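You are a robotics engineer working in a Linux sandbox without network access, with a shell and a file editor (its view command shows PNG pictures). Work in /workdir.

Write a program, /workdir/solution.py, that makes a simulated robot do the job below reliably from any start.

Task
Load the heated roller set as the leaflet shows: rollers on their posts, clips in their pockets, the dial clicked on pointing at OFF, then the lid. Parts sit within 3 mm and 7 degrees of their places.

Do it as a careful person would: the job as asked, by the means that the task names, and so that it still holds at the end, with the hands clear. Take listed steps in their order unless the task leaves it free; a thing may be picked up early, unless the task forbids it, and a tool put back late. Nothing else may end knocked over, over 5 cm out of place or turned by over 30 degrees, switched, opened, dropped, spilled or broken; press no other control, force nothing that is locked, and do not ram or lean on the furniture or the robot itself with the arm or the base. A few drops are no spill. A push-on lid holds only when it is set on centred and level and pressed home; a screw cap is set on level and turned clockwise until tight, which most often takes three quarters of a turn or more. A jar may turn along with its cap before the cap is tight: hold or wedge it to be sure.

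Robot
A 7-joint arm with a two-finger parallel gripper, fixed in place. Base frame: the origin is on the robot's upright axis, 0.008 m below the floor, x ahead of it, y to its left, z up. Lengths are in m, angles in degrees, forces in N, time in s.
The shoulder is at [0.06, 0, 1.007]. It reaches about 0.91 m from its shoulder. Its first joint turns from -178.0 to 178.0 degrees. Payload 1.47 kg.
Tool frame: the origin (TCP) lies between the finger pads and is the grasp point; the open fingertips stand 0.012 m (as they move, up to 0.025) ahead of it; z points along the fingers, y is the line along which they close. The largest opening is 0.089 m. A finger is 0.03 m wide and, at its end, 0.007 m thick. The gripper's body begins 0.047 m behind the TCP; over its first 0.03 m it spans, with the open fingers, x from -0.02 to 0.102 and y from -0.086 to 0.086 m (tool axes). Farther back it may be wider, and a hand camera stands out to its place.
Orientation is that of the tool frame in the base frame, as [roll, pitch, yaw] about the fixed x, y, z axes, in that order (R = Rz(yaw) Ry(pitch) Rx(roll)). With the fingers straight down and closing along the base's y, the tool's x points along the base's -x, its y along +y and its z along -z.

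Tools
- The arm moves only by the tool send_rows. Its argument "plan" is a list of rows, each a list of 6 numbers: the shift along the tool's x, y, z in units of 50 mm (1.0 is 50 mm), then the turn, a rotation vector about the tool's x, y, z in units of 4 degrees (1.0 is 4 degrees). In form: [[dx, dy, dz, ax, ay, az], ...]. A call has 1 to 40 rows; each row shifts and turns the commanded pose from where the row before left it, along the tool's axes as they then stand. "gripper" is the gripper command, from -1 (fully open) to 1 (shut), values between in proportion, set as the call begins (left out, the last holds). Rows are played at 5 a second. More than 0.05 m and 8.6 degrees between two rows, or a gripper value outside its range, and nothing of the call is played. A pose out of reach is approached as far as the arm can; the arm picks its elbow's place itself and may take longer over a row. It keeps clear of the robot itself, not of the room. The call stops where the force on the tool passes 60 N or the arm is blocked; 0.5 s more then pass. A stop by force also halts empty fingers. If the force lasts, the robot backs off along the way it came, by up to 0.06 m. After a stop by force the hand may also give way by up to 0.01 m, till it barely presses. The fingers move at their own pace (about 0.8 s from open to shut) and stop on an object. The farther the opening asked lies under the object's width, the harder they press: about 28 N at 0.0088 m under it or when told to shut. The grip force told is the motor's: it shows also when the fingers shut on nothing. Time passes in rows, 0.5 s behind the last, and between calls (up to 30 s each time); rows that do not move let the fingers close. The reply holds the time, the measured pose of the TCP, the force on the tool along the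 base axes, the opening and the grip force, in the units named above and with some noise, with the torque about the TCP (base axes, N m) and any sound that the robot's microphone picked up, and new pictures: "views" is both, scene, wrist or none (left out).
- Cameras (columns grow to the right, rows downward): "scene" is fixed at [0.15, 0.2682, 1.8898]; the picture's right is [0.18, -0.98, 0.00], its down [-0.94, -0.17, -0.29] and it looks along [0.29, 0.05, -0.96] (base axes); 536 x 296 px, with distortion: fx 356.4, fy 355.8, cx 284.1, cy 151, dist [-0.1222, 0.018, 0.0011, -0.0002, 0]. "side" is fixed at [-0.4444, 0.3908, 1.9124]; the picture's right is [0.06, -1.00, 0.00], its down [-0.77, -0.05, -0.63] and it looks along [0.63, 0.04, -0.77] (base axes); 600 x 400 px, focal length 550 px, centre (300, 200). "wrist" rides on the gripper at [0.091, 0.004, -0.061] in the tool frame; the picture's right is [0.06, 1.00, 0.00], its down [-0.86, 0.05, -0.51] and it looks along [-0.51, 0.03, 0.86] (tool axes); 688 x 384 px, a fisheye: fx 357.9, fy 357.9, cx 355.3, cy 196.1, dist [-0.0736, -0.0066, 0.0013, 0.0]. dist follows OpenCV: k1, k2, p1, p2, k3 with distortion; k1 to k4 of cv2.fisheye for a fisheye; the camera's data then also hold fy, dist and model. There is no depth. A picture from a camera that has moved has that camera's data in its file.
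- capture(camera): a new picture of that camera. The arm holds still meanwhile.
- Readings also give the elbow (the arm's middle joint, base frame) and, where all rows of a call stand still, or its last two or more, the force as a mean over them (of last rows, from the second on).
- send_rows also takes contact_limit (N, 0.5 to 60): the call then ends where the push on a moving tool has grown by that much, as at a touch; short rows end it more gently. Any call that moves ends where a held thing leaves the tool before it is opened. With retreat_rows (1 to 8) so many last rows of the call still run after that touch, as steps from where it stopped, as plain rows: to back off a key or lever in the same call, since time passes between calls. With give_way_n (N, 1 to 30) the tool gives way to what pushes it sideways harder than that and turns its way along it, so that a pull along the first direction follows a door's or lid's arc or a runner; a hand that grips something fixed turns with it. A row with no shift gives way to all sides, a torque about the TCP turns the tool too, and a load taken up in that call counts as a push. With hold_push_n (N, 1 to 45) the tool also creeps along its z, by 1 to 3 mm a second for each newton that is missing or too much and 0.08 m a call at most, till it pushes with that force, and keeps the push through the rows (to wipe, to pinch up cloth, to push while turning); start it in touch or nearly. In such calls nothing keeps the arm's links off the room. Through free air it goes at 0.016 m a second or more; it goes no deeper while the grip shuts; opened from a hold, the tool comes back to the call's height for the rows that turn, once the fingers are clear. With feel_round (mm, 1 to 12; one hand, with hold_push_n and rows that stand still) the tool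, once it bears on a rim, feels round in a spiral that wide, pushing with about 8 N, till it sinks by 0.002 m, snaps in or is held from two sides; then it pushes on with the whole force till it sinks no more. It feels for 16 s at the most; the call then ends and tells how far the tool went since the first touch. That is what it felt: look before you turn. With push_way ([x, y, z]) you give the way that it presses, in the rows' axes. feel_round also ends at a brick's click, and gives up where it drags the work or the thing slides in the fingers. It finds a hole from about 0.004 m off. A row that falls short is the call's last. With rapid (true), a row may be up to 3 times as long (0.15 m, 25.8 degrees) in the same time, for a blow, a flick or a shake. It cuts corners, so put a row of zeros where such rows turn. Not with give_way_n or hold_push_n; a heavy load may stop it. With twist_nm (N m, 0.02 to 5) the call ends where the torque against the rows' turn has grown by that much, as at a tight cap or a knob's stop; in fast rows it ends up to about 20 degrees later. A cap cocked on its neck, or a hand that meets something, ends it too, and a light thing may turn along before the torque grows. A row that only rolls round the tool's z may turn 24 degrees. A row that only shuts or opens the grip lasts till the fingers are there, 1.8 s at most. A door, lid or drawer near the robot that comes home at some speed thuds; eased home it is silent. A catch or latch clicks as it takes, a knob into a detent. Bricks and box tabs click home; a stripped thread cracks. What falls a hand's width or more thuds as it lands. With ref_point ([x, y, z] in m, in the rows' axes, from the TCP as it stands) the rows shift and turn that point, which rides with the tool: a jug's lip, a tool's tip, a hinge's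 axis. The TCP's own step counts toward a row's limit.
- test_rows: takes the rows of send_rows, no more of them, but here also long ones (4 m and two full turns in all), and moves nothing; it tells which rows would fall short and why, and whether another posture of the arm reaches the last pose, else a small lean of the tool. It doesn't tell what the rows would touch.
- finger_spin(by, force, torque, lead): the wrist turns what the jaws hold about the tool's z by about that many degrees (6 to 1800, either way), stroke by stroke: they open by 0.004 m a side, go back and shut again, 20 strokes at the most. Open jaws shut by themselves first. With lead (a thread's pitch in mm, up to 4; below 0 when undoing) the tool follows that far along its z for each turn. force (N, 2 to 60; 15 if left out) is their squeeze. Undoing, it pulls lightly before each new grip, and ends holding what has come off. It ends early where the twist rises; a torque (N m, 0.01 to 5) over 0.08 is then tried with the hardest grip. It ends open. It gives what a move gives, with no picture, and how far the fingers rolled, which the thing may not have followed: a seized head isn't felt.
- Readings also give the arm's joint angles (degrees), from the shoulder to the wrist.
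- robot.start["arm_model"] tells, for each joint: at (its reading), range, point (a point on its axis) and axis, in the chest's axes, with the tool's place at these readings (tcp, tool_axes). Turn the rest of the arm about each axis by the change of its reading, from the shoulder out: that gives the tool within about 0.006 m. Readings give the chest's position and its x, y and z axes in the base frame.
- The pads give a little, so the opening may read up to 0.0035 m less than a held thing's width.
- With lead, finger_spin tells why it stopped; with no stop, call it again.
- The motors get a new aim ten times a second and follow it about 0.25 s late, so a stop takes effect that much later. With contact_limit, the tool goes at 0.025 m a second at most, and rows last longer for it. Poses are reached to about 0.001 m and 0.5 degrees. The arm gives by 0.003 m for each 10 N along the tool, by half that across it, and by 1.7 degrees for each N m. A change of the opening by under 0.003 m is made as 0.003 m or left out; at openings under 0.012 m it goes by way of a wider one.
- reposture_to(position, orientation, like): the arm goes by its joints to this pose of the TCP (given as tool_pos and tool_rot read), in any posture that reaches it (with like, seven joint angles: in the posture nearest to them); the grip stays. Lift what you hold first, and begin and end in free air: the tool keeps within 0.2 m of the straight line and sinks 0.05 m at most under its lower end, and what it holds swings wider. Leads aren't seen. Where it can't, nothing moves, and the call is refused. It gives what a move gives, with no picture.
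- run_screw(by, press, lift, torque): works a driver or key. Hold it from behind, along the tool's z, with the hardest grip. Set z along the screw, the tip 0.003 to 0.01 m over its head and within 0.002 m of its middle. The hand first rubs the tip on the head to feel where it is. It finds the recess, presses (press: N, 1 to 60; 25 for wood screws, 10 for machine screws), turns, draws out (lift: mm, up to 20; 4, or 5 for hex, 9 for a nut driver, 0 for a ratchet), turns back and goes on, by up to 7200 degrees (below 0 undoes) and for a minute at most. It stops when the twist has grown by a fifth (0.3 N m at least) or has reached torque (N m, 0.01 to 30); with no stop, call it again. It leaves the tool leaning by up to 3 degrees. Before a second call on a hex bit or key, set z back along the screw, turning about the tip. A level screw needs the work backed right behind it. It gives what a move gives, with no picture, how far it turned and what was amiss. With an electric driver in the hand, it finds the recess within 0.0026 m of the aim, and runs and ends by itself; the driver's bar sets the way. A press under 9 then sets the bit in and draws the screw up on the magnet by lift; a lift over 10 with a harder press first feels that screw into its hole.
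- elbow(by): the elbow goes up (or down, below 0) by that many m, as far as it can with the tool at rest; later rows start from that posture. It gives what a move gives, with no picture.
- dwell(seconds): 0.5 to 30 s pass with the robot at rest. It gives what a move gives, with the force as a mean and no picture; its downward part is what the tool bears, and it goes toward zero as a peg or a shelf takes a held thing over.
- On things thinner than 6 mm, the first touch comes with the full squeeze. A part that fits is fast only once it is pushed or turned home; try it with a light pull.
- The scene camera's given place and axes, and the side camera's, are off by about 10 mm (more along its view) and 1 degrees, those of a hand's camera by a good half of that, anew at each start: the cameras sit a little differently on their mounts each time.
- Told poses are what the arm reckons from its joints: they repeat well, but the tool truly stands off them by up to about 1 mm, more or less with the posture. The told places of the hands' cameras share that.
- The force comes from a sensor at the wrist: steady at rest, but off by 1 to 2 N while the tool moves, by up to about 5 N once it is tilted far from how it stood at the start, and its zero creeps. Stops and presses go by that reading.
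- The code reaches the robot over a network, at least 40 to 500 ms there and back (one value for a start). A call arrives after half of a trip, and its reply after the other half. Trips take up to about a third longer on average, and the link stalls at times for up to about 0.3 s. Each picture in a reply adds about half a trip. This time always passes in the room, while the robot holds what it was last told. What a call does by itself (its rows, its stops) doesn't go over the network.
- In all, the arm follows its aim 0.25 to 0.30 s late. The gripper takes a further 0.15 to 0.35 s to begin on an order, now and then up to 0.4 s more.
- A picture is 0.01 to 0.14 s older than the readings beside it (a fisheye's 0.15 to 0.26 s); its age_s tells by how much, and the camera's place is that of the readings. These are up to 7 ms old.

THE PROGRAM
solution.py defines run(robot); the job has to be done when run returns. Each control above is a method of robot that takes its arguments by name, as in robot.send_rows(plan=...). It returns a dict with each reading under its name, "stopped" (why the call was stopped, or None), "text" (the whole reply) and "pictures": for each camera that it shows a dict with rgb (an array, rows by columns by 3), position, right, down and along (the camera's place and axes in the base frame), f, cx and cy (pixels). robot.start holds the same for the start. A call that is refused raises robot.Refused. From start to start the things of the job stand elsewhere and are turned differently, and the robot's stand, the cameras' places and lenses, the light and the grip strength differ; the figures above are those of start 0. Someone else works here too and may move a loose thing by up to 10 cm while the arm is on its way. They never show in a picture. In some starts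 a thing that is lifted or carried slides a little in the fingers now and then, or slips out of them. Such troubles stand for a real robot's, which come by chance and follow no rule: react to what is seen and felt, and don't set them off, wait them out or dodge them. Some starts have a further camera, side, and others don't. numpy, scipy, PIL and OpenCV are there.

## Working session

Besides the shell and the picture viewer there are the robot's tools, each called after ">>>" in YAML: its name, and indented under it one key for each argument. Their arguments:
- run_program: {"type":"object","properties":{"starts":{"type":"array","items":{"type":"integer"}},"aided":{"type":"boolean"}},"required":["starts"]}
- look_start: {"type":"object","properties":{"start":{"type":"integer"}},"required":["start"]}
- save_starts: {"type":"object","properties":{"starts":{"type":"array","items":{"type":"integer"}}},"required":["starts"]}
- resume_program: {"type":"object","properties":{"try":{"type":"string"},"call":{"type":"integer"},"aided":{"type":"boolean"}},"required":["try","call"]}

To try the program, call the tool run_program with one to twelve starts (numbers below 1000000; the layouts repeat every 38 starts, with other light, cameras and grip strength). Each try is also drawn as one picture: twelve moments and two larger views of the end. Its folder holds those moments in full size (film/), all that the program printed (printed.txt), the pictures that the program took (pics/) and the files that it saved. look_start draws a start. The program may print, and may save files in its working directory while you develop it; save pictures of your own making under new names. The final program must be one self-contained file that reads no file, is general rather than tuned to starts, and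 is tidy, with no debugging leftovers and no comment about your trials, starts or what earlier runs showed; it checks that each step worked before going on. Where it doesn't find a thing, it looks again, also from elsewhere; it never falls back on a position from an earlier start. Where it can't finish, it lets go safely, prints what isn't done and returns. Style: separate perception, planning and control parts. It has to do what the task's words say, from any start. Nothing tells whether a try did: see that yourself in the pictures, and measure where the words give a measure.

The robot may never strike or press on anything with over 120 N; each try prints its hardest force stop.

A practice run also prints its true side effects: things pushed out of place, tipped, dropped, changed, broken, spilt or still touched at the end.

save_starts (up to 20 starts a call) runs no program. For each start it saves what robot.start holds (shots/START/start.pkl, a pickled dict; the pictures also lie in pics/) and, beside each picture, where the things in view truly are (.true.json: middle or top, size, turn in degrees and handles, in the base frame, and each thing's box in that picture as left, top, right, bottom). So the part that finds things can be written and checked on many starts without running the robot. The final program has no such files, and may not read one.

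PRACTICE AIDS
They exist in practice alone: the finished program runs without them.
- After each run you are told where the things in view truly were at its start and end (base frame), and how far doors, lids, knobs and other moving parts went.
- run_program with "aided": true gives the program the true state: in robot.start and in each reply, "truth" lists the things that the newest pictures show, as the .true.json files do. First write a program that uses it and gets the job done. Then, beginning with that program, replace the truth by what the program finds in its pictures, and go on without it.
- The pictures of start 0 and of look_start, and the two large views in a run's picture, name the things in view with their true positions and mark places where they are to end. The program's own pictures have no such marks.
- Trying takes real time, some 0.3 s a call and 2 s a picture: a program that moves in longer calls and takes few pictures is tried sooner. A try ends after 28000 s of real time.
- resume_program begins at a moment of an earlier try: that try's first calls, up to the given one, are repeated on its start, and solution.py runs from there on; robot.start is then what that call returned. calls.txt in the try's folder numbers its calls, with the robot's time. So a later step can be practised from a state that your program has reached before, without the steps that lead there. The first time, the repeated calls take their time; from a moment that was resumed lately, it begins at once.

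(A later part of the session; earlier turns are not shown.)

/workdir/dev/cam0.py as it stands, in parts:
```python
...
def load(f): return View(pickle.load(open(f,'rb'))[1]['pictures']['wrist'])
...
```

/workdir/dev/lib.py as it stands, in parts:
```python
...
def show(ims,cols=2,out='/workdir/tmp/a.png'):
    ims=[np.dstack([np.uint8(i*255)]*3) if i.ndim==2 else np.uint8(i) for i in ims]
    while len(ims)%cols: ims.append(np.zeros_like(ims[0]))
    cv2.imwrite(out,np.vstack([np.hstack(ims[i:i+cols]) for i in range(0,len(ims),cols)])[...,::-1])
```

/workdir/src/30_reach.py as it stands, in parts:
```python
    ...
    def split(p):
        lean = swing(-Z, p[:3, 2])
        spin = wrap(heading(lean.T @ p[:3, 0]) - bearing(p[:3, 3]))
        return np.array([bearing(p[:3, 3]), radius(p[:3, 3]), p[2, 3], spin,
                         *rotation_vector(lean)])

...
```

```bash
cd /workdir && cat src/20_perception.py src/30_reach.py src/40_control.py dev/lib.py dev/hook.py tmp/sheet.py
```

```text
# ======================================================================================
# Perception
# ======================================================================================

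# For each paint: the colour map that shows it, and whether it is lighter (1) or darker (-1)
# than other things of the same hue.
PAINTS = {"yellow": ("yellow", 0), "blue": ("blue", 0), "pink": ("pink", 0), "red": ("red", 0),
          "white": ("neutral", 1), "grey": ("neutral", 0), "black": ("neutral", -1)}
GLOW = 12.0


def tones(rgb):
    """Lightness, redness and yellowness as logarithms, so that light and cast only add."""
    r, g, b = np.moveaxis(np.log(rgb + GLOW), -1, 0)
    return (r + g + b) / 3, r - g, (r + g) / 2 - b


def smooth(image, sigma):
    return cv2.GaussianBlur(image, (0, 0), sigma)


def pick(image, pixels):
    """The image's values at pixel places of any array shape."""
    coordinates = [pixels[..., 1], pixels[..., 0]]
    return map_coordinates(image, coordinates, order=1, mode="nearest")


def camera_pose(picture):
    axes = np.array([picture["right"], picture["down"], picture["along"]]).T
    return pose(Rotation.from_matrix(axes).as_matrix(), picture["position"])


class View:
    """One picture of the hand's fisheye camera."""

    def __init__(self, picture, tool, gap, mount_error, table_hue):
        self.rgb = np.asarray(picture["rgb"], np.float32)
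        self.size = np.array(self.rgb.shape[1::-1])
        self.focal = np.array([picture["f"], picture.get("fy", picture["f"])])
        self.centre = np.array([picture["cx"], picture["cy"]])
        self.bend = np.append(np.asarray(picture["dist"], float)[3::-1], 1.0)
        self.told, self.tool = camera_pose(picture), tool
        self.pose = self.told @ mount_error
        self.fingers = Solids.around(hand_pieces(gap)[:3]).at(tool)
        self.fingers.stack[:, 3] -= 1.0 * MM
        r, g, b = np.moveaxis(smooth(self.rgb, 0.6), -1, 0)
        self.channels = [(r + g + b) / 3, 1.6 * (r - g), 0.9 * ((r + g) / 2 - b)]
        self.set_table_hue(table_hue)

    @property
    def eye(self):
        return self.pose[:3, 3]

    def project(self, points, camera=None):
        local = apply(inverse(self.pose if camera is None else camera), points)
        angle = np.minimum(np.arctan2(length(local[..., :2]), local[..., 2]), 1.7)
        bent = angle * np.polyval(self.bend, angle ** 2)
        return unit(local[..., :2]) * bent[..., None] * self.focal + self.centre

    def on_level(self, pixels, level):
        """Where the rays through these pixels meet a level plane."""
        flat = (np.asarray(pixels) - self.centre) / self.focal
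        angles = np.linspace(0, 1.5, 300)
        angle = np.interp(length(flat), angles * np.polyval(self.bend, angles ** 2), angles)
        local = np.concatenate([unit(flat) * np.sin(angle)[..., None], np.cos(angle)[..., None]], -1)
        rays = local @ self.pose[:3, :3].T
        return self.eye + rays * ((level - self.eye[2]) / np.minimum(rays[..., 2:], -0.02))

    def frames(self, pixels, margin=3):
        return (((pixels > margin) & (pixels < self.size - 1 - margin)).all(axis=-1)
                & (length((pixels - self.centre) / self.focal) < 0.93))

    def shows(self, points, blockers=None):
        """Which points are in the picture and not behind the fingers or the given bodies."""
        free = self.frames(self.project(points))
        for solids in (self.fingers, blockers):
            if solids is not None and free.any():
                free[free] = solids.entries(self.eye, points[free]).min(axis=1) > 0.99
        return free

    def set_table_hue(self, hue):
        """Makes the colour maps. Colours count relative to the table, which undoes the cast."""
        light, red, yellow = tones(smooth(self.rgb, 0.9))
        hues = np.stack([red, yellow], axis=-1)[::4, ::4][light[::4, ::4] > 4.4]
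        if hue is None:
            greener = hues[hues[:, 0] <= np.quantile(hues[:, 0], 0.4)] if len(hues) else [(0, 0)]
            hue = np.median(greener, axis=0)
        for _ in range(3):
            alike = hues[length(hues - hue) < 0.035]
            hue = np.median(alike, axis=0) if len(alike) > 1200 else hue
        self.table_hue = hue
        red, yellow = red - hue[0], yellow - hue[1]
        table = 1 - ramp(np.hypot(red, 0.6 * yellow), 0.028, 0.052)
        weights = cv2.resize(table * (light > 4.2), None, fx=0.25, fy=0.25) + 1e-6
        small = cv2.resize(light, None, fx=0.25, fy=0.25)
        usual = (small * weights).sum() / weights.sum()
        level = (smooth(small * weights, 5) + 0.01 * usual) / (smooth(weights, 5) + 0.01)
        light = light - cv2.resize(level, tuple(self.size))
        table *= 1 - ramp(light, 0.18, 0.3)
        neutral = (1 - table) * (1 - ramp(np.hypot(red - 0.05, 0.7 * yellow), 0.13, 0.19))
        lit = ramp(light, -1.5, -1.1)
        self.maps = {
            "table": table * ramp(light, -0.9, -0.6),
            "neutral": neutral,
            "pale": neutral * ramp(light, -0.5, -0.3),
            "dark": ramp(-light, 0.2, 0.4) * (1 - ramp(np.hypot(red - 0.05, yellow), 0.15, 0.22)),
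            "yellow": ramp(yellow - 0.8 * np.abs(red - 0.08), 0.12, 0.26) * lit,
            "blue": ramp(-0.6 * red - 0.8 * yellow, 0.11, 0.2) * ramp(-red, 0, 0.05) * lit,
            "pink": ramp(red - 0.6 * np.abs(yellow - 0.03), 0.15, 0.23) * lit,
            "red": ramp(red + 0.7 * yellow, 0.42, 0.85) * ramp(red - 0.5 * yellow, 0.05, 0.25),
        }

    def top_down(self, name, xs, ys, level):
        """A colour map laid on a level grid, and which cells the picture holds."""
        grid = np.stack([*np.meshgrid(xs, ys), np.full((len(ys), len(xs)), level)], axis=-1)
        pixels = self.project(grid)
        return pick(smooth(self.maps[name], 1.5), pixels), self.frames(pixels)

    def silhouette(self, corner_sets, place, grow=0):
        """The pixels that convex pieces cover."""
        mask = np.zeros(self.size[::-1], np.uint8)
        for corners in corner_sets:
            between = (corners[:, None] + corners[None]).reshape(-1, 3) / 2
            pixels = self.project(apply(place, between)).round().astype(np.int32)
            cv2.fillConvexPoly(mask, cv2.convexHull(pixels), 1)
        return cv2.dilate(mask, np.ones((2 * grow + 1,) * 2, np.uint8)) > 0


class Probes:
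    """Short search lines across a shape's expected outline, and the edges found on them."""

    STEP = 0.5

    def __init__(self, view, shape, place, blockers, most=500):
        index = shape.outline(apply(inverse(place), view.eye))
        index = index[view.shows(apply(place, shape.points[index]), blockers)]
        index = index[np.unique(np.linspace(0, len(index) - 1, min(most, len(index))).astype(int))]
        self.view, self.own_points = view, shape.points[index]
        self.paints, self.is_mark = shape.paints[index], shape.is_mark[index]
        self.points = apply(place, self.own_points)
        self.pixels = view.project(self.points)
        along, out = (view.project(apply(place, self.own_points + 1e-4 * d[index])) - self.pixels
                      for d in (shape.tangents, shape.outward))
        self.normals = unit(along[:, ::-1] * (1, -1))
        self.normals *= np.sign((self.normals * out).sum(axis=1))[:, None]

    def shifts(self, motion):
        """How many pixels each outline point moves along its line under a motion."""
        moved = self.view.project(apply(motion, self.points))
        return ((moved - self.pixels) * self.normals).sum(axis=1)

    def beside(self, name, offset):
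        return pick(self.view.maps[name], self.pixels + offset * self.normals)

    def scan(self, reach):
        """Rates each place within `reach` pixels for being the edge of the right paint."""
        half = int(np.ceil(reach / self.STEP)) + 4
        self.offsets = np.arange(-half, half + 1) * self.STEP
        lines = self.pixels[:, None] + self.normals[:, None] * self.offsets[:, None]
        values = np.array([pick(channel, lines) for channel in self.view.channels])
        slopes = gaussian_filter1d(values, 1.4, axis=2, order=1) / self.STEP
        self.slope = np.linalg.norm(slopes, axis=0)
        self.rating = ramp(self.slope / (values[0] + 30), 0.008, 0.03)
        self.rating *= (self.slope / (maximum_filter1d(self.slope, 7, axis=1) + 1e-6)) ** 2
        for paint in set(self.paints):
            rows, (name, lighter) = self.paints == paint, PAINTS[paint]
            match = pick(self.view.maps[name], lines[rows])
            inside, outside = np.roll(match, 3, axis=1), np.roll(match, -5, axis=1)
            by_light = 0.35 + 0.35 * np.sign(-lighter * slopes[0][rows])
            self.rating[rows] *= ramp(inside, 0, 0.7) * np.maximum(1 - outside, by_light)
        self.rating[:, :3] = self.rating[:, -5:] = 0

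    def edges(self):
        """Each line's best nearby edge: its offset in pixels and its rating."""
        left, right = np.roll(self.slope, 1, axis=1), np.roll(self.slope, -1, axis=1)
        peaks = self.rating * ((self.slope >= left) & (self.slope > right))
        best = (peaks / (1 + (self.offsets / 2.5) ** 2)).argmax(axis=1)
        at = np.arange(len(best)), best
        curve = np.minimum(left[at] - 2 * self.slope[at] + right[at], -1e-6)
        finer = np.clip((left[at] - right[at]) / (2 * curve), -0.5, 0.5)
        return self.offsets[best] + finer * self.STEP, peaks[at]


@dataclass
class Freedom:
    """The ways a pose may be off: rows of (shift in mm, turn in degrees) in a frame, as ranges."""
    frame: np.ndarray
    ways: np.ndarray

    @classmethod
    def of(cls, frame, **ranges):
        names = ("x", "y", "z", "roll", "pitch", "yaw")
        return cls(frame, np.array([np.eye(6)[names.index(n)] * r for n, r in ranges.items() if r]))

    def motion(self, shares):
        return self.frame @ small_motion(shares @ self.ways) @ inverse(self.frame)


@dataclass
class Fit:
    pose: np.ndarray
    support: float = 0.0
    mark_support: float = 0.0
    probes: Probes = None


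def fit_shape(view, shape, guess, freedom, blockers=None, fine_rounds=3):
    """Moves a shape within its freedom until its outline lies on the picture's edges."""
    count = len(freedom.ways)
    shares = np.zeros(count)

    def probe(most):
        motion = freedom.motion(shares)
        probes = Probes(view, shape, motion @ guess, blockers, most)
        rates = [probes.shifts(freedom.motion(shares + 0.01 * e) @ inverse(motion)) / 0.01
                 for e in np.eye(count)]
        return probes, np.array(rates).T

    extent = np.ones(count)
    for _ in range(4):
        probes, rates = probe(130)
        if len(rates) < 12:
            return Fit(guess)
        travel = np.sqrt((rates ** 2).mean(axis=0)) * extent
        stride = 1.0
        while np.prod(2 * np.floor(travel / stride) + 1) > 4000:
            stride *= 1.15
        steps = np.floor(travel / stride).astype(int)
        axes = [np.arange(-n, n + 1) / max(n, 1) * e for n, e in zip(steps, extent)]
        trials = np.stack(np.meshgrid(*axes), axis=-1).reshape(-1, count)
        moves = trials @ rates.T
        probes.scan(min(np.abs(moves).max(), 70) + 2)
        width = 2 * int(stride) + 1
        rating = gaussian_filter1d(maximum_filter1d(probes.rating, width, axis=1), stride, axis=1)
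        columns = np.rint((moves - probes.offsets[0]) / Probes.STEP).astype(int)
        scores = rating[np.arange(len(rates)), np.clip(columns, 0, rating.shape[1] - 1)].mean(axis=1)
        shares += trials[np.argmax(scores - 0.01 * ((shares + trials) ** 2).sum(axis=1))]
        if stride < 1.4:
            break
        extent = np.minimum(extent, 1.5 * extent / np.maximum(steps, 1))
    for _ in range(fine_rounds):
        probes, rates = probe(500)
        if len(rates) < 12:
            return Fit(guess)
        probes.scan(3)
        offsets, ratings = probes.edges()
        change = np.zeros(count)
        for spread in (2.0, 1.0, 0.7, 0.7):
            weights = ratings / (1 + ((offsets - rates @ change) / spread) ** 2)
            change = np.linalg.solve(rates.T @ (rates * weights[:, None]) + 6.0 * np.eye(count),
                                     rates.T @ (weights * offsets) - 6.0 * shares)
        shares += change
    hits = ramp(ratings, 0.05, 0.3) * (1 - ramp(np.abs(offsets - rates @ change), 0.9, 1.8))
    marks = hits[probes.is_mark]
    return Fit(freedom.motion(shares) @ guess, hits.mean(), marks.mean() if len(marks) > 3 else 0.0,
               probes)


def sweep(views, layers, middle, half, cell, yaws):
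    """The level pose at which a pattern of colour samples matches best, and how well (-1 to 1).

    Each layer is (colour map, height, sample places in the thing's frame, sign, tolerance).
    """
    xs, ys = (np.arange(m - half, m + half, cell) for m in middle[:2])
    margin = int(max(length(layer[2]).max() for layer in layers) / cell) + 2
    planes = []
    for name, level, _, sign, tolerance in layers:
        values, seen = np.array([view.top_down(name, xs, ys, level) for view in views]).swapaxes(0, 1)
        plane = ((2 * values - 1) * seen).sum(axis=0) / np.maximum(seen.sum(axis=0), 1)
        kernel = cv2.getStructuringElement(cv2.MORPH_ELLIPSE, (2 * round(tolerance / cell) + 1,) * 2)
        planes.append(np.pad(sign * smooth(cv2.dilate(plane.astype(np.float32), kernel), 1), margin))
    best = -np.inf, None
    for yaw in yaws:
        total = np.zeros((len(ys), len(xs)), np.float32)
        for plane, layer in zip(planes, layers):
            for i, j in np.rint(layer[2][:, :2] @ turn(Z, yaw)[:2, :2].T / cell).astype(int) + margin:
                total += plane[j:j + len(ys), i:i + len(xs)] / (len(layer[2]) * len(layers))
        j, i = np.unravel_index(total.argmax(), total.shape)
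        if total[j, i] > best[0]:
            best = total[j, i], pose(turn(Z, yaw), (xs[i], ys[j], 0))
    return best


def blobs(mask, least):
    """Middle pixel and area of each connected patch of at least that many pixels."""
    _, _, stats, middles = cv2.connectedComponentsWithStats(mask.astype(np.uint8))
    return [(m, area) for m, area in zip(middles[1:], stats[1:, cv2.CC_STAT_AREA]) if area >= least]


def find_heater(view, kit, table, loaded=(), blockers=None):
    """Searches a whole picture for the heater by its rings and by the rollers already on it."""
    layers = []
    for name, size in ROLLER_RADII.items():
        for number, x in enumerate(POST_COLUMNS):
            full = (name, number) in loaded
            places = disc(size * (0.7 if full else 1.0), 0, (x, POST_ROWS[name]), 6) * kit.mm
            level = table + (DECK + ROLLER_HEIGHT * full) * kit.mm
            layers.append((ROLLER_PAINTS[name], level, places, 1, 0.008))
    strip = box(range(-120, 121, 30), (-80,), (0,)) * kit.mm
    layers += [("table", table + DECK * kit.mm, strip, -1, 0.0)] * 2
    middle = view.on_level(view.centre, table)
    _, place = sweep([view], layers, middle, 0.36, 0.004, range(0, 360, 4))
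    place = shifted(place, table * Z)
    deck = shifted(place, DECK * kit.mm * Z)
    rough = fit_shape(view, kit.heater, place, Freedom.of(deck, x=14, y=14, z=30, yaw=5), blockers)
    freedom = Freedom.of(deck, x=5, y=5, z=8, roll=2, pitch=2, yaw=2)
    return fit_shape(view, kit.heater, rough.pose, freedom, blockers)


def calibrate(fits, heater):
    """From several views of the heater: the camera's error on its mount, the heater's pose
    and its size relative to the model that was fitted."""
    samples = []
    for fit in fits:
        offsets, ratings = fit.probes.edges()
        good = (ratings > 0.3) & (np.abs(offsets) < 1.5) & fit.probes.is_mark
        found = fit.probes.pixels + fit.probes.normals * offsets[:, None]
        samples.append((fit.probes.view, fit.probes.own_points[good], found[good],
                        fit.probes.normals[good]))

    def unpack(x):
        return small_motion(x[:6]), heater @ small_motion([*x[6:9], 0, 0, x[9]]), 1 + x[10] / 100

    def misses(x):
        mount, place, size = unpack(x)
        pixels = [((view.project(apply(place, points * size), view.told @ mount) - found)
                   * normals).sum(axis=1) for view, points, found, normals in samples]
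        return np.concatenate(pixels + [x[:3] / 10, x[3:6]])

    solution = least_squares(misses, np.zeros(11), loss="soft_l1", f_scale=0.7)
    return (*unpack(solution.x), float(np.median(np.abs(solution.fun))))


# ======================================================================================
# Planning
# ======================================================================================

SHOULDER = np.array([0.06, 0.0, 1.007])
UPPER_ARM, FOREARM = 0.2977, 0.3512
UPPER_BEND, FOREARM_BEND = 10.16, 12.75
WRIST_BACK, WRIST_ASIDE = 0.2468, 0.076
FULL_GAP = 0.089
FINGERS_DOWN = turn(X, 180)


def bearing(point):
    return heading(np.asarray(point)[:2] - SHOULDER[:2])


def radius(point):
    return length(np.asarray(point)[:2] - SHOULDER[:2])


def polar(angle, distance, height):
    return np.append((SHOULDER + toward(angle) * distance)[:2], height)


def hand_axes(yaw, lean=0.0):
    """Fingers down with the camera's side toward `yaw`, then leaned toward that side."""
    return turn(Z, yaw) @ FINGERS_DOWN @ turn(Y, lean)


def posture(tool):
    """Joint angles with the elbow straight up, and the distance from shoulder to wrist."""
    along, flange = tool[:3, 2], tool[:3, 3] - WRIST_BACK * tool[:3, 2] - SHOULDER
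    forearm = toward(heading(flange))
    for _ in range(4):
        aside = unit(forearm - (forearm @ along) * along)
        wrist = flange - WRIST_ASIDE * aside
        span = length(wrist)
        rise = np.degrees(np.arcsin(wrist[2] / span))
        upper, lower = (
            np.degrees(np.arccos(np.clip((span ** 2 + a ** 2 - b ** 2) / (2 * span * a), -1, 1)))
            for a, b in ((UPPER_ARM, FOREARM), (FOREARM, UPPER_ARM)))
        out = toward(heading(wrist))
        across = np.cross(Z, out)
        forearm = turn(across, lower + FOREARM_BEND - rise) @ out
    hinge = np.cross(aside, along)
    joints = (heading(wrist), 90 - rise - upper - UPPER_BEND, 0.0,
              upper + lower + UPPER_BEND + FOREARM_BEND - 11.0,
              heading([across @ hinge, np.cross(across, hinge) @ forearm]),
              angle_between(forearm, along),
              heading([aside @ tool[:3, 0], -aside @ tool[:3, 1]]))
    return np.array(joints), span


def interpolate(start, end, pace):
    """Poses from start to end that go round the robot and never wind the wrist past its stop."""
    def split(p):
        lean = swing(-Z, p[:3, 2])
        spin = wrap(heading(lean.T @ p[:3, 0]) - bearing(p[:3, 3]))
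        return np.array([bearing(p[:3, 3]), radius(p[:3, 3]), p[2, 3], spin,
                         *rotation_vector(lean)])

    def blend(share):
        c = a + (b - a) * share
        straight = start[:3, 3] + (end[:3, 3] - start[:3, 3]) * share
        return pose(turn(c[4:], 1.0) @ hand_axes(c[0] + c[3]),
                    polar(*c[:3]) if far else straight)

    a, b = split(start), split(end)
    far = length(end[:2, 3] - start[:2, 3]) > 0.1
    if abs(b[3] - a[3]) > 345:
        b[3] = a[3] + wrap(b[3] - a[3])
    trial = [blend(share) for share in np.linspace(0, 1, 9)]
    steps = [inverse(p) @ q for p, q in zip(trial, trial[1:])]
    rows = 8 * max(max(length(s[:3, 3]) / pace, length(rotation_vector(s[:3, :3])) / 7.5)
                   for s in steps)
    return [blend(share) for share in np.linspace(0, 1, int(rows) + 2)[1:]]


# ======================================================================================
# Control
# ======================================================================================


class Setback(Exception):
    """A step did not work out; the job looks again and retries."""


class Arm:
    """Moves the tool along poses and keeps the newest readings."""

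    def __init__(self, robot):
        self.robot = robot
        self.reading = robot.start
        self.aim = self.pose

    @property
    def pose(self):
        rotation = Rotation.from_euler("xyz", self.reading["tool_rot"], degrees=True)
        return pose(rotation.as_matrix(), self.reading["tool_pos"])

    @property
    def force(self):
        return np.array(self.reading.get("mean force", self.reading["wrist_force"]), float)

    @property
    def gap(self):
        return self.reading["finger_gap"]

    def send(self, poses, **options):
        """Plays one row for each pose. Returns why it stopped early, or None."""
        for first in range(0, len(poses), 40):
            rows = []
            for target in poses[first:first + 40]:
                step = inverse(self.aim) @ target
                rows.append([*(step[:3, 3] / 0.05), *(rotation_vector(step[:3, :3]) / 4)])
                self.aim = target
            self.reading = self.robot.send_rows(plan=np.round(rows, 6).tolist(), **options)
            miss = inverse(self.aim) @ self.pose
            short = length(miss[:3, 3]) > 0.015 or length(rotation_vector(miss[:3, :3])) > 4
            if self.reading["stopped"] or short:
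                self.aim = self.pose
                return self.reading["stopped"] or "fell short"
        return None

    def move(self, *targets, pace=0.04, settle=2, **options):
        """Goes through the targets with at most `pace` metres a row, then rests."""
        poses = [self.aim]
        for target in targets:
            poses += interpolate(poses[-1], target, pace)
        return self.send(poses[1:] + poses[-1:] * settle, **options)

    def set_gap(self, gap, rows=4):
        self.send([self.aim] * rows, gripper=gripper_command(gap))

    def reposture(self, target, joints):
        angles = Rotation.from_matrix(target[:3, :3]).as_euler("xyz", degrees=True)
        self.reading = self.robot.reposture_to(
            position=target[:3, 3].tolist(), orientation=angles.tolist(), like=list(joints))
        self.aim = self.pose


def gripper_command(gap):
    return float(np.clip(1 - 2 * gap / FULL_GAP, -1, 1))


import glob,pickle,json,time,sys,os
os.environ['OPENBLAS_NUM_THREADS']='1'
for _f in sorted(glob.glob('/workdir/src/*.py')): exec(compile(open(_f).read(),_f,'exec'))
np.set_printoptions(precision=3,suppress=True,linewidth=200)
def tool_of(r): return pose(Rotation.from_euler('xyz',r['tool_rot'],degrees=True).as_matrix(),r['tool_pos'])
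def loadv(f,mount=np.eye(4),hue=None):
    r,c=pickle.load(open(f,'rb')); return View(c['pictures']['wrist'],tool_of(r),r['finger_gap'],mount,hue)
def truth(s): return json.load(open(f'/workdir/shots/{s%38}/pics/000_scene.true.json'))['things']
def draw(view,fits,sc=2,crop=None):
    im=cv2.resize(view.rgb.astype(np.uint8),None,fx=sc,fy=sc,interpolation=cv2.INTER_CUBIC)
    for f in fits:
        if f.probes is None: continue
        p=f.probes; o,r=p.edges()
        for q,oo,rr in zip(p.pixels,o,r):
            cv2.circle(im,tuple(((q+.5)*sc-.5).round().astype(int)),1 if sc>1.5 else 0,(0,255,0) if rr>.2 and abs(oo)<1.3 else (255,0,255),-1)
        cv2.putText(im,f'{f.support:.2f}',tuple((p.pixels.max(0)*sc).astype(int)),0,.45,(255,255,0))
    if crop is not None:
        c=(np.array(crop[0])*sc).astype(int); h=crop[1]; im=np.pad(im,((h,h),(h,h),(0,0))); c=np.clip(c,0,[688*sc,384*sc]); im=im[c[1]:c[1]+2*h,c[0]:c[0]+2*h]
    return im
def show(ims,cols=2,out='/workdir/tmp/a.png'):
    ims=[np.dstack([np.uint8(i*255)]*3) if i.ndim==2 else np.uint8(i) for i in ims]
    while len(ims)%cols: ims.append(np.zeros_like(ims[0]))
    cv2.imwrite(out,np.vstack([np.hstack(ims[i:i+cols]) for i in range(0,len(ims),cols)])[...,::-1])

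# ---- development recorder (not part of the final program) ----
import pickle as _pk, sys as _sys, time as _time, traceback as _tb
class _Rec:
    def __init__(s, robot):
        s._r=robot; s.start=robot.start; s.Refused=robot.Refused; s.n=0; s.last=robot.start
    def __getattr__(s,name):
        f=getattr(s._r,name)
        def call(**kw):
            s.n+=1
            try: r=f(**kw)
            except s.Refused as e:
                print(f'  #{s.n} {name} REFUSED {e}'); raise
            if 'tool_pos' in r:
                s.last=r
                o={k:(round(v,2) if isinstance(v,float) else v) for k,v in kw.items() if k not in('plan','position','orientation','like','push_way')}
                extra={k:v for k,v in r.items() if k not in ('stopped','text','time','tool_pos','tool_rot','wrist_force','mean force','torque','finger_gap','grasp_force','joint angles','elbow','chest position','chest axes','pictures','truth',"joints allow a turn about the tool's z of")}
                print(f"  #{s.n} t={r['time']} {name[:4]}{len(kw.get('plan',[]))} {o or ''} p={r['tool_pos']} r={r['tool_rot']} F={r.get('mean force',r['wrist_force'])} gap={r['finger_gap']} g={r['grasp_force']} q={[round(x) for x in r['joint angles']]} {(r['stopped'] or '')[:70]} {({k:v for k,v in extra.items() if not k.startswith('stopped in')}) or ''}")
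            elif name=='test_rows':
                if 'every row' not in r['text']: print(f'  #{s.n} test',r['text'][:200])
            if r.get('pictures'):
                print(f'  #{s.n} picture',list(r['pictures']))
                _pk.dump(({k:v for k,v in s.last.items() if k!='pictures'},r),open(f'p{s.n:04d}.pkl','wb'))
            return r
        return call
_run=run
def run(robot):
    global _REC
    out=_sys.stdout; _sys.stdout=open('log.txt','w',buffering=1); t=_time.process_time()
    np.set_printoptions(precision=4,suppress=True,linewidth=200)
    _REC=_Rec(robot)
    try: _run(_REC)
    except Exception:
        _tb.print_exc(file=_sys.stdout); raise
    finally:
        _sys.stdout.close(); _sys.stdout=out
        print(''.join([l[:160] for l in open('log.txt') if not l.startswith(' ')][-8:]),'cpu',round(_time.process_time()-t))
import sys,glob,cv2,numpy as np
def sheet(ims,cols,out):
    ims=list(ims)
    while len(ims)%cols: ims.append(np.zeros_like(ims[0]))
    cv2.imwrite(out,np.vstack([np.hstack(ims[i:i+cols]) for i in range(0,len(ims),cols)]))
if __name__=='__main__':
    cols=int(sys.argv[1]); sc=float(sys.argv[2]); ims=[]
    for f in sys.argv[3:]:
        im=cv2.resize(cv2.imread(f),(int(688*sc),int(384*sc)),interpolation=cv2.INTER_CUBIC if sc>1 else cv2.INTER_AREA)
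        cv2.putText(im,f.split('/')[-1][:-4],(5,15),0,0.5,(0,255,255),1); ims.append(im)
    sheet(ims,cols,'/workdir/tmp/a.png')
```

View /workdir/start0/pics/000_side.png

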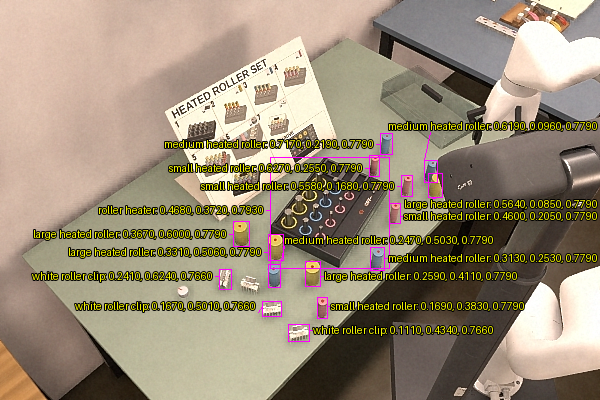

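```bash
cd /workdir && ls runs/00[4-9]*/ | head -120 | tr '\n' ' '; cat tmp/t.py; cat dev/base.py | head -60; python tmp/sheet.py 3 0.9 runs/006_start1/pics/*wrist.png runs/006_start4/pics/00[1-4]*wrist.png
```

```text
runs/004_start0/: 00_heater.pkl 01_heater.pkl 02_heater.pkl 03_shaft.pkl 04_pockets.pkl 05_pockets.pkl 06_lid.pkl 07_lid.pkl 08_leaflet.pkl 09_leaflet.pkl 10_leaflet.pkl 11_clips.pkl 12_clip.pkl 13_clip.pkl 14_dial.pkl calls.txt film film.png pics printed.txt solution.py  runs/005_start0/: 01_clips.pkl 02_clip.pkl 03_clip.pkl 04_clip.pkl 05_clip.pkl 06_clip.pkl 07_clip.pkl 08_clip.pkl 09_clip.pkl 10_dial.pkl 11_dial.pkl 12_dial.pkl 13_dial.pkl 14_shaft.pkl 15_shaft.pkl 16_shaft.pkl 17_shaft.pkl 18_shaft.pkl 19_lid.pkl 20_lid.pkl 21_lid.pkl 22_near.pkl calls.txt film film.png pics printed.txt solution.py  runs/006_start1/: 00_survey.pkl 01_survey.pkl 02_survey.pkl 03_heater.pkl 04_heater.pkl 05_heater.pkl 06_heater.pkl calls.txt film film.png pics printed.txt solution.py  runs/006_start18/: 00_survey.pkl 01_survey.pkl 02_survey.pkl 03_heater.pkl 04_heater.pkl 05_heater.pkl 06_heater.pkl calls.txt film film.png pics printed.txt solution.py  runs/006_start2/: 00_survey.pkl 01_survey.pkl 02_survey.pkl 03_heater.pkl 04_heater.pkl 05_heater.pkl 06_heater.pkl calls.txt film film.png pics printed.txt solution.py  runs/006_start4/: 00_survey.pkl 01_survey.pkl 02_survey.pkl 03_heater.pkl 04_heater.pkl 05_heater.pkl 06_heater.pkl calls.txt film film.png pics printed.txt solution.py  runs/007_start0/: calls.txt film film.png log.txt p0004.pkl p0006.pkl import sys; sys.path.insert(0,'dev')
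from lib import *
t=time.time(); kit=Kit(.975); print(time.time()-t); ims=[]; cal={}
for s in [0,1,2,4,18]:
    fs=sorted(glob.glob(f'runs/006_start{s}/*heater.pkl')+glob.glob(f'runs/006_start{s}/00*.pkl')) if s else sorted(glob.glob('runs/004_start0/0[0-2]*.pkl')+glob.glob('runs/005_start0/1[48]_shaft.pkl'))
    fits=[]; t=time.time()
    for f in fs:
        v=loadv(f); fits.append(find_heater(v,kit,.74))
    m,H,sz,e=calibrate([f for f in fits if f.support>.5],pose(turn(Z,heading(fits[0].pose[:3,0])),fits[0].pose[:3,3])); T=truth(s)[0]
    print(s,[round(float(f.support),2) for f in fits],m[:3,3]*1000,rotation_vector(m[:3,:3]),(H[:3,3]-[*T['centre'][:2],T['foot_top_z'][0]])*1000,round(sz*.975,4),round((T['size'][0]+T['size'][1])/.496,4),round(e,2),round(time.time()-t,1),v.table_hue)
    ims.append(draw(fits[1].probes.view,fits[1:2],1.2)); cal[s]=(m,H,sz*.975,v.table_hue)
show(ims[1:]); pickle.dump(cal,open('tmp/cal.pkl','wb'))
import numpy as np, pickle, time, cv2
from scipy.spatial.transform import Rotation as Rot
from scipy.optimize import least_squares
def rot(ax,a): return Rot.from_euler(ax,a,degrees=True).as_matrix()
def down(yaw, tilt=0):
    "tool x (camera side) points along yaw; tilt swings fingers toward the camera side"
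    return rot('z',yaw)@rot('x',180)@rot('y',tilt)
class Kin:
    def __init__(s,start):
        m=start['arm_model']; s.at=np.array(m['at']); s.c=np.array(start['chest position'])
        s.pt=np.array(m['point']); s.ax=np.array(m['axis']); s.tcp=np.array(m['tcp']); s.R=np.array(m['tool_axes']).T
    def fk(s,q):
        p,R=s.tcp,s.R
        for i in range(6,-1,-1):
            r=Rot.from_rotvec(s.ax[i]*np.radians(q[i]-s.at[i])).as_matrix()
            p=s.pt[i]+r@(p-s.pt[i]); R=r@R
        return p+s.c,R
    def ik(s,p,R):
        az=np.degrees(np.arctan2(p[1],p[0]-.06)); yaw=np.degrees(np.arctan2(R[1,0],R[0,0]))
        q0=np.array([az,20,100,0,70,(az-yaw+180)%360-180])
        def f(x):
            a,b=s.fk(np.insert(x,2,0)); return np.r_[(a-p)*5,Rot.from_matrix(b.T@R).as_rotvec()]
        r=least_squares(f,q0); return np.insert(r.x,2,0),r.cost
class Arm:
    def __init__(s, robot):
        s.r=robot; s.last=robot.start; s.n=0; s.k=Kin(robot.start)
    @property
    def p(s): return np.array(s.last['tool_pos'])
    @property
    def R(s): return Rot.from_euler('xyz', s.last['tool_rot'], degrees=True).as_matrix()
    def repost(s,p,R):
        q,c=s.k.ik(np.array(p),R)
        s.last=s.r.reposture_to(position=[float(x) for x in p],orientation=Rot.from_matrix(R).as_euler('xyz',degrees=True).tolist(),like=q.tolist())
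        print('repost',q.round(),s.last['joint angles'],s.last['time'])
    def go(s,p,R,still=3,step=.04,**kw):
        p=np.array(p); p0,R0=s.p,s.R
        rv=Rot.from_matrix(R0.T@R).as_rotvec()
        n=int(max(1,np.ceil(np.linalg.norm(p-p0)/step),np.ceil(np.degrees(np.linalg.norm(rv))/8)))
        rows=[]
        for i in range(n):
            Ri=R0@Rot.from_rotvec(rv*i/n).as_matrix()
            rows.append([*(Ri.T@(p-p0)/n/.05),*(np.degrees(rv)/n/4)])
        rows+=[[0]*6]*still
        s.last=s.r.send_rows(plan=[[float(x) for x in r] for r in rows],**kw)
        print(n,'err',np.round((s.p-p)*1000,1),np.round(np.degrees(Rot.from_matrix(s.R.T@R).as_rotvec()),1),s.last['stopped'],s.last['time'],s.last['joint angles'],s.last['wrist_force'],s.last['finger_gap'])
    def snap(s,name):
        c=s.r.capture(camera='wrist')
        pickle.dump((s.last,c),open(f'{s.n:02d}_{name}.pkl','wb')); s.n+=1
    def look(s,name,t,yaw,dist,tilt=0):
        R=down(yaw,tilt)
        cam=np.array(t)-dist*R@np.array([-.51,0,.86])
        s.go(cam-R@np.array([.091,0,-.061]),R)
        s.snap(name)
def polar(az,r,z): return np.array([.06+r*np.cos(np.radians(az)),r*np.sin(np.radians(az)),z])
def azim(p): return np.degrees(np.arctan2(p[1],p[0]-.06))[ WARN:0@0.081] global loadsave.cpp:275 findDecoder imread_('runs/006_start4/pics/00[1-4]*wrist.png'): can't open/read file: check file path/integrity
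Traceback (most recent call last):
  File "/workdir/tmp/sheet.py", line 9, in <module>
    im=cv2.resize(cv2.imread(f),(int(688*sc),int(384*sc)),interpolation=cv2.INTER_CUBIC if sc>1 else cv2.INTER_AREA)
cv2.error: OpenCV(4.12.0) /io/opencv/modules/imgproc/src/resize.cpp:4208: error: (-215:Assertion failed) !ssize.empty() in function 'resize'
```

View /workdir/tmp/a.png

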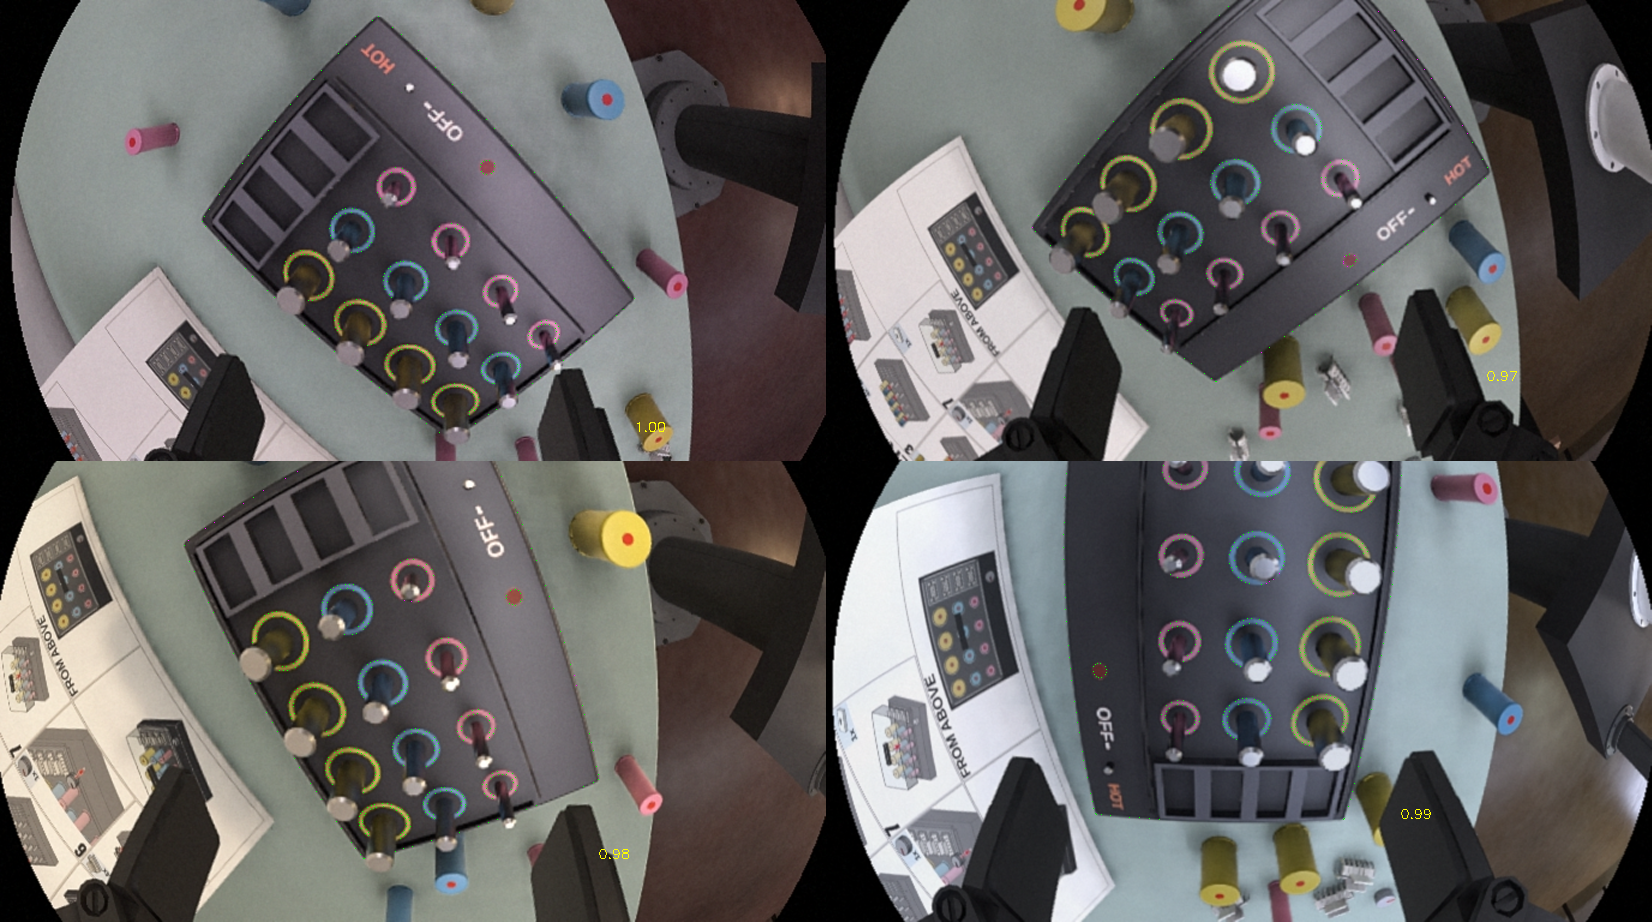

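```bash
cd /workdir && ls runs/006_start1/pics runs/009_start0 | head -40; cat > tmp/v.py <<'E'
import sys; sys.path.insert(0,'dev')
from lib import *
cols=int(sys.argv[1]); sc=float(sys.argv[2]); ims=[]
for f in sys.argv[3:]:
    r,c=pickle.load(open(f,'rb')); k=list(c['pictures'])[0]; im=cv2.resize(np.uint8(c['pictures'][k]['rgb']),(int(688*sc),int(384*sc)),interpolation=cv2.INTER_CUBIC if sc>1 else cv2.INTER_AREA)
    cv2.putText(im,f.split('/')[-1][:-4],(5,15),0,0.5,(0,255,255),1); ims.append(im)
show(ims,cols)
E
python tmp/v.py 3 0.8 runs/006_start{1,2,4,18}/0[0-2]*.pkl
```

```text
runs/006_start1/pics:
000_scene.json
000_scene.png
000_side.json
000_side.png
000_wrist.json
000_wrist.png
005_wrist.json
005_wrist.png
008_wrist.json
008_wrist.png
011_wrist.json
011_wrist.png
013_wrist.json
013_wrist.png
016_wrist.json
016_wrist.png
018_wrist.json
018_wrist.png
021_wrist.json
021_wrist.png

runs/009_start0:
calls.txt
film
film.png
log.txt
p0002.pkl
p0005.pkl
p0030.pkl
p0032.pkl
p0034.pkl
p0036.pkl
pics
printed.txt
solution.py
```

View /workdir/tmp/a.png

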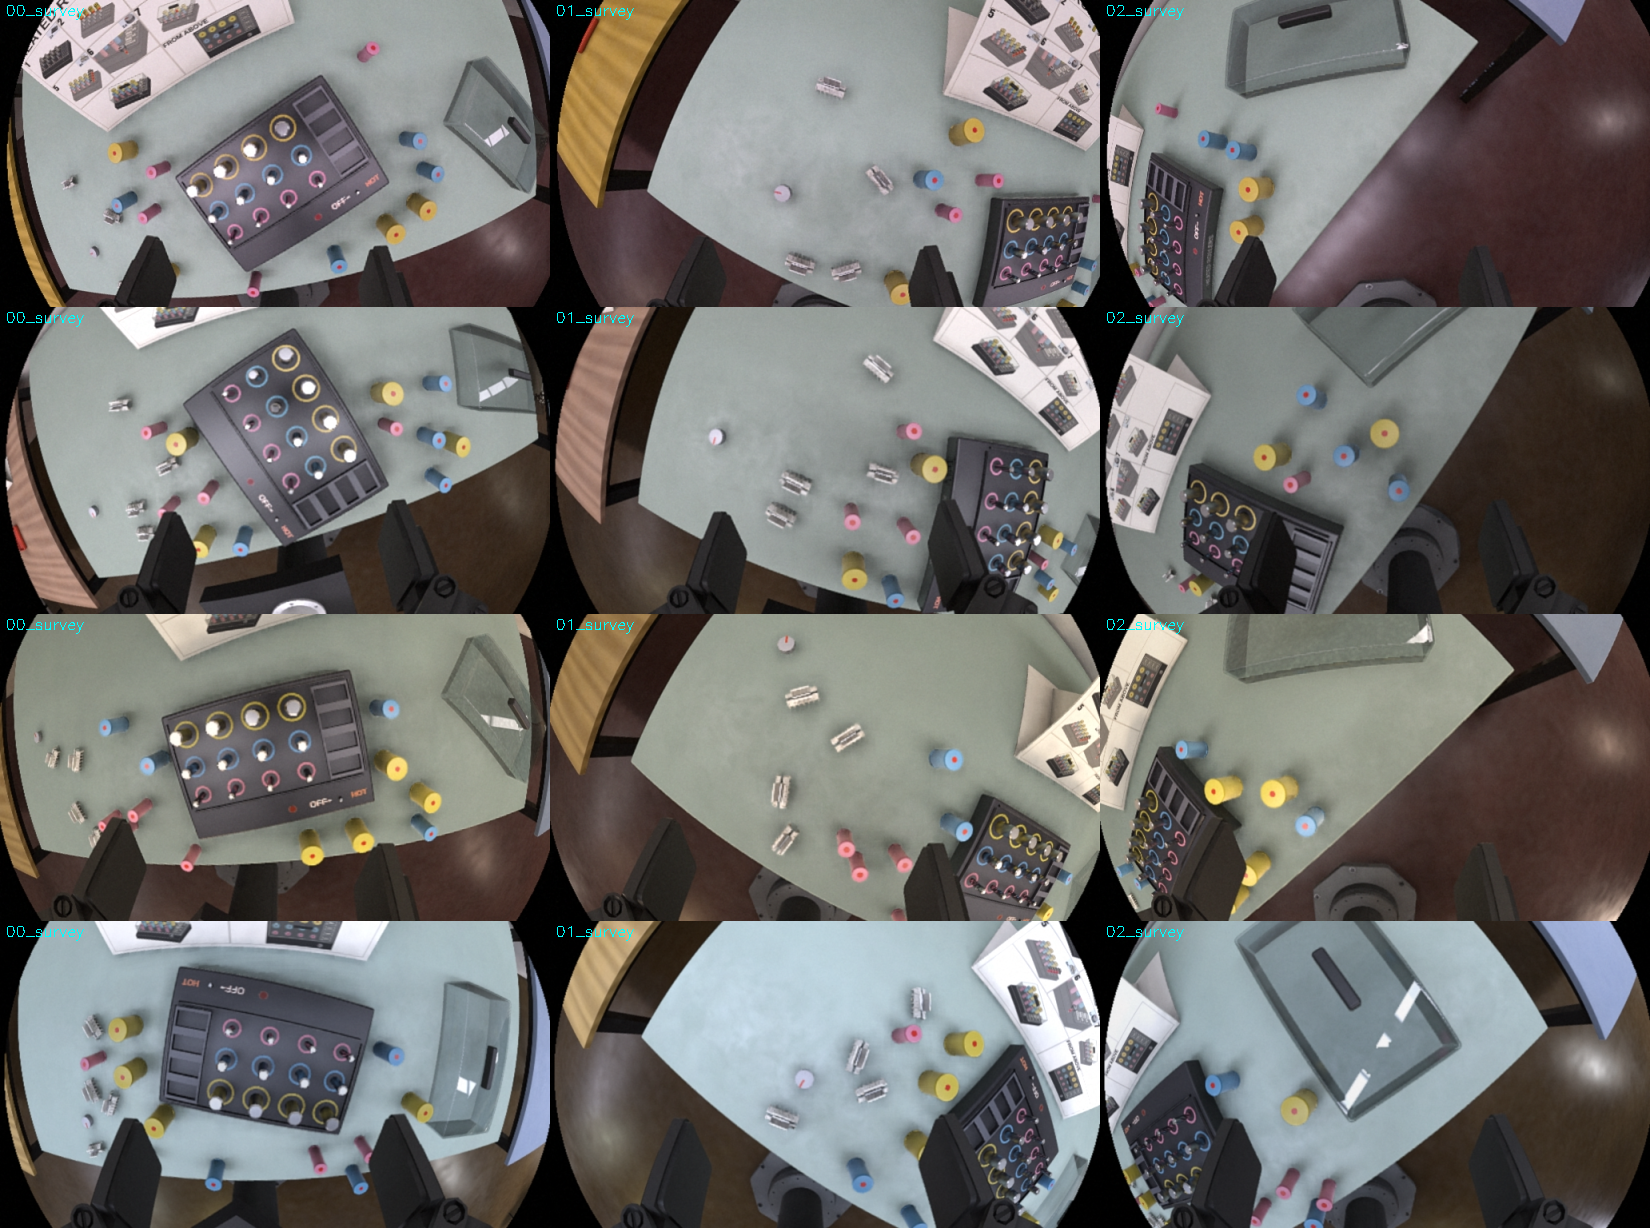

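View /workdir/tmp/sheet0.png

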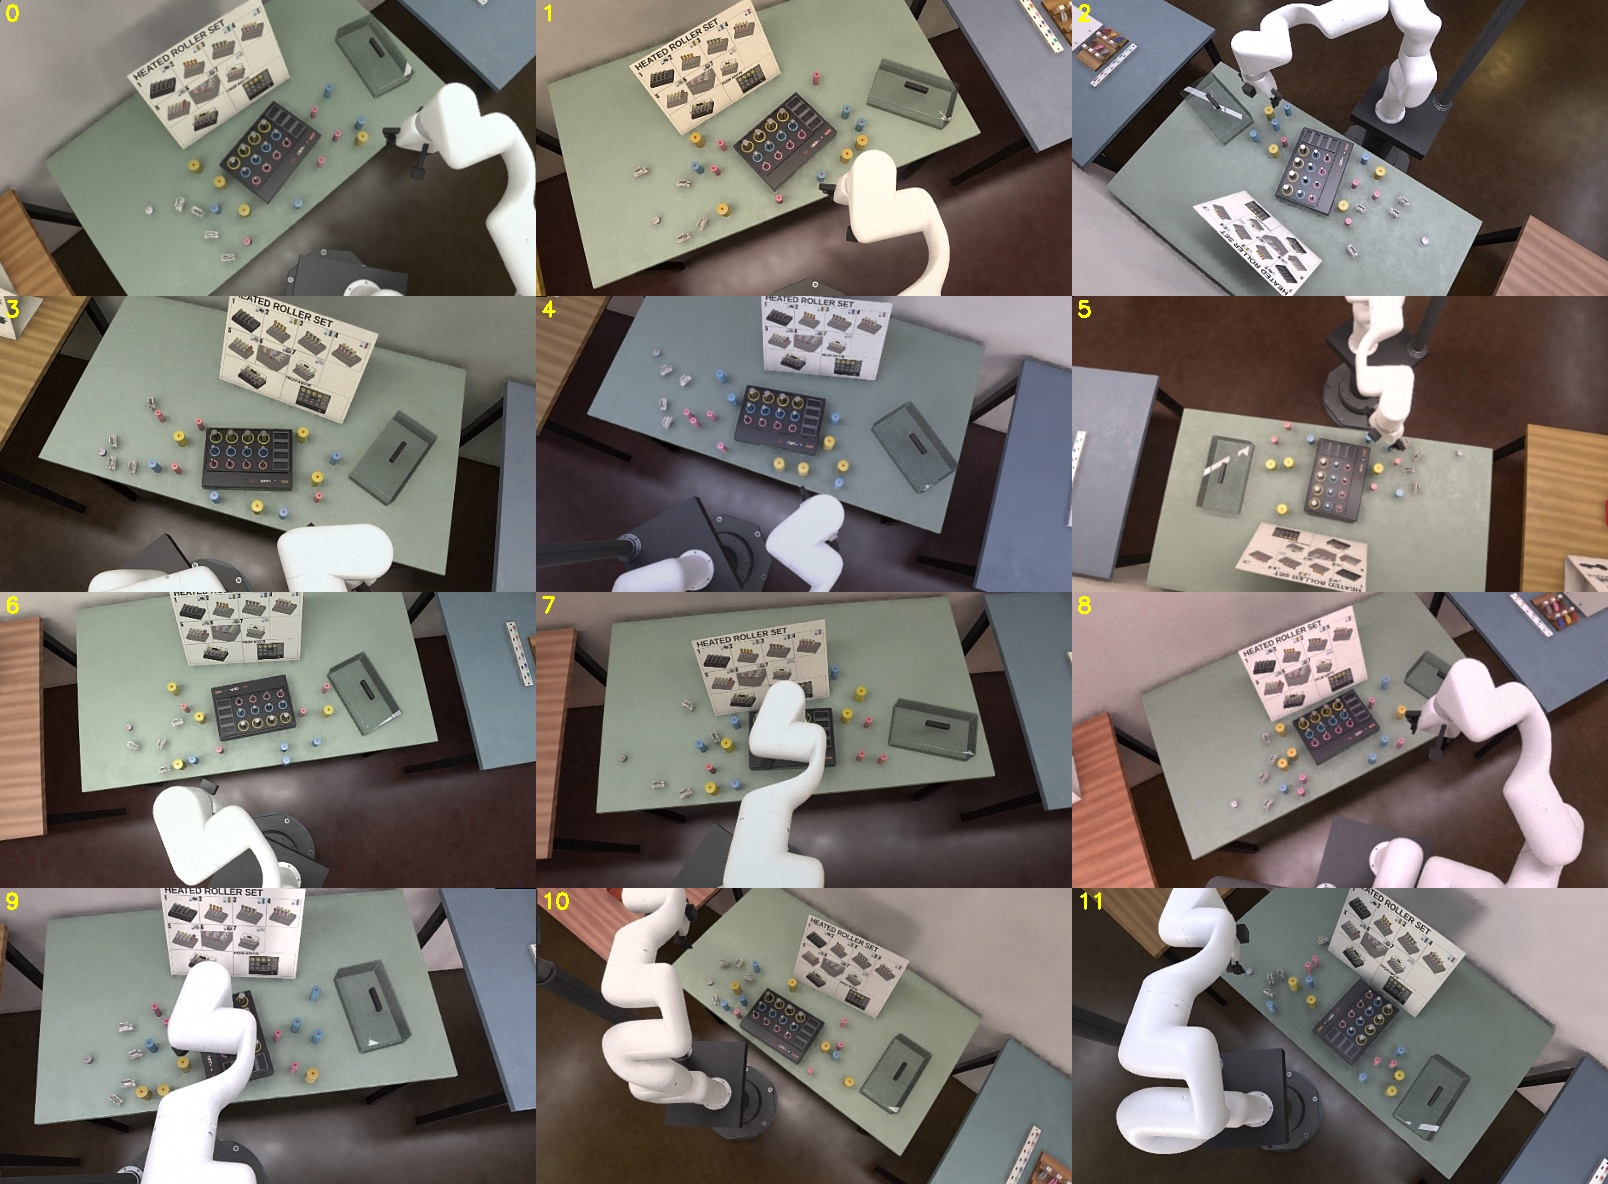

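```bash
cd /workdir && python tmp/v.py 3 0.8 runs/004_start0/{06,07,08,09,10}*.pkl runs/005_start0/{19,20,21,22}*.pkl; python -c "
import json;d=json.load(open('shots/0/pics/000_wrist.true.json'));print(str(d)[:600])"; grep -il leaflet runs/*/printed.txt shots/*/pics/*.true.json | head
```

```text
{'time_s': 0.0, 'things': [{'name': 'roller heater', 'centre': [0.468, 0.372, 0.793], 'size': [0.286, 0.203, 0.09], 'yaw': -27.0, 'tilt': 0, 'foot_top_z': [0.748, 0.838], 'box': [490, -44, 706, 258]}, {'name': 'large heated roller', 'centre': [0.259, 0.411, 0.779], 'size': [0.036, 0.036, 0.062], 'yaw': -37.0, 'tilt': 0, 'foot_top_z': [0.748, 0.81], 'box': [626, -37, 695, 44]}, {'name': 'large heated roller', 'centre': [0.331, 0.506, 0.779], 'size': [0.036, 0.036, 0.062], 'yaw': 177.0, 'tilt': 0, 'foot_top_z': [0.748, 0.81], 'box': [667, 42, 709, 94]}, {'name': 'large heated roller', 'centre': 
```

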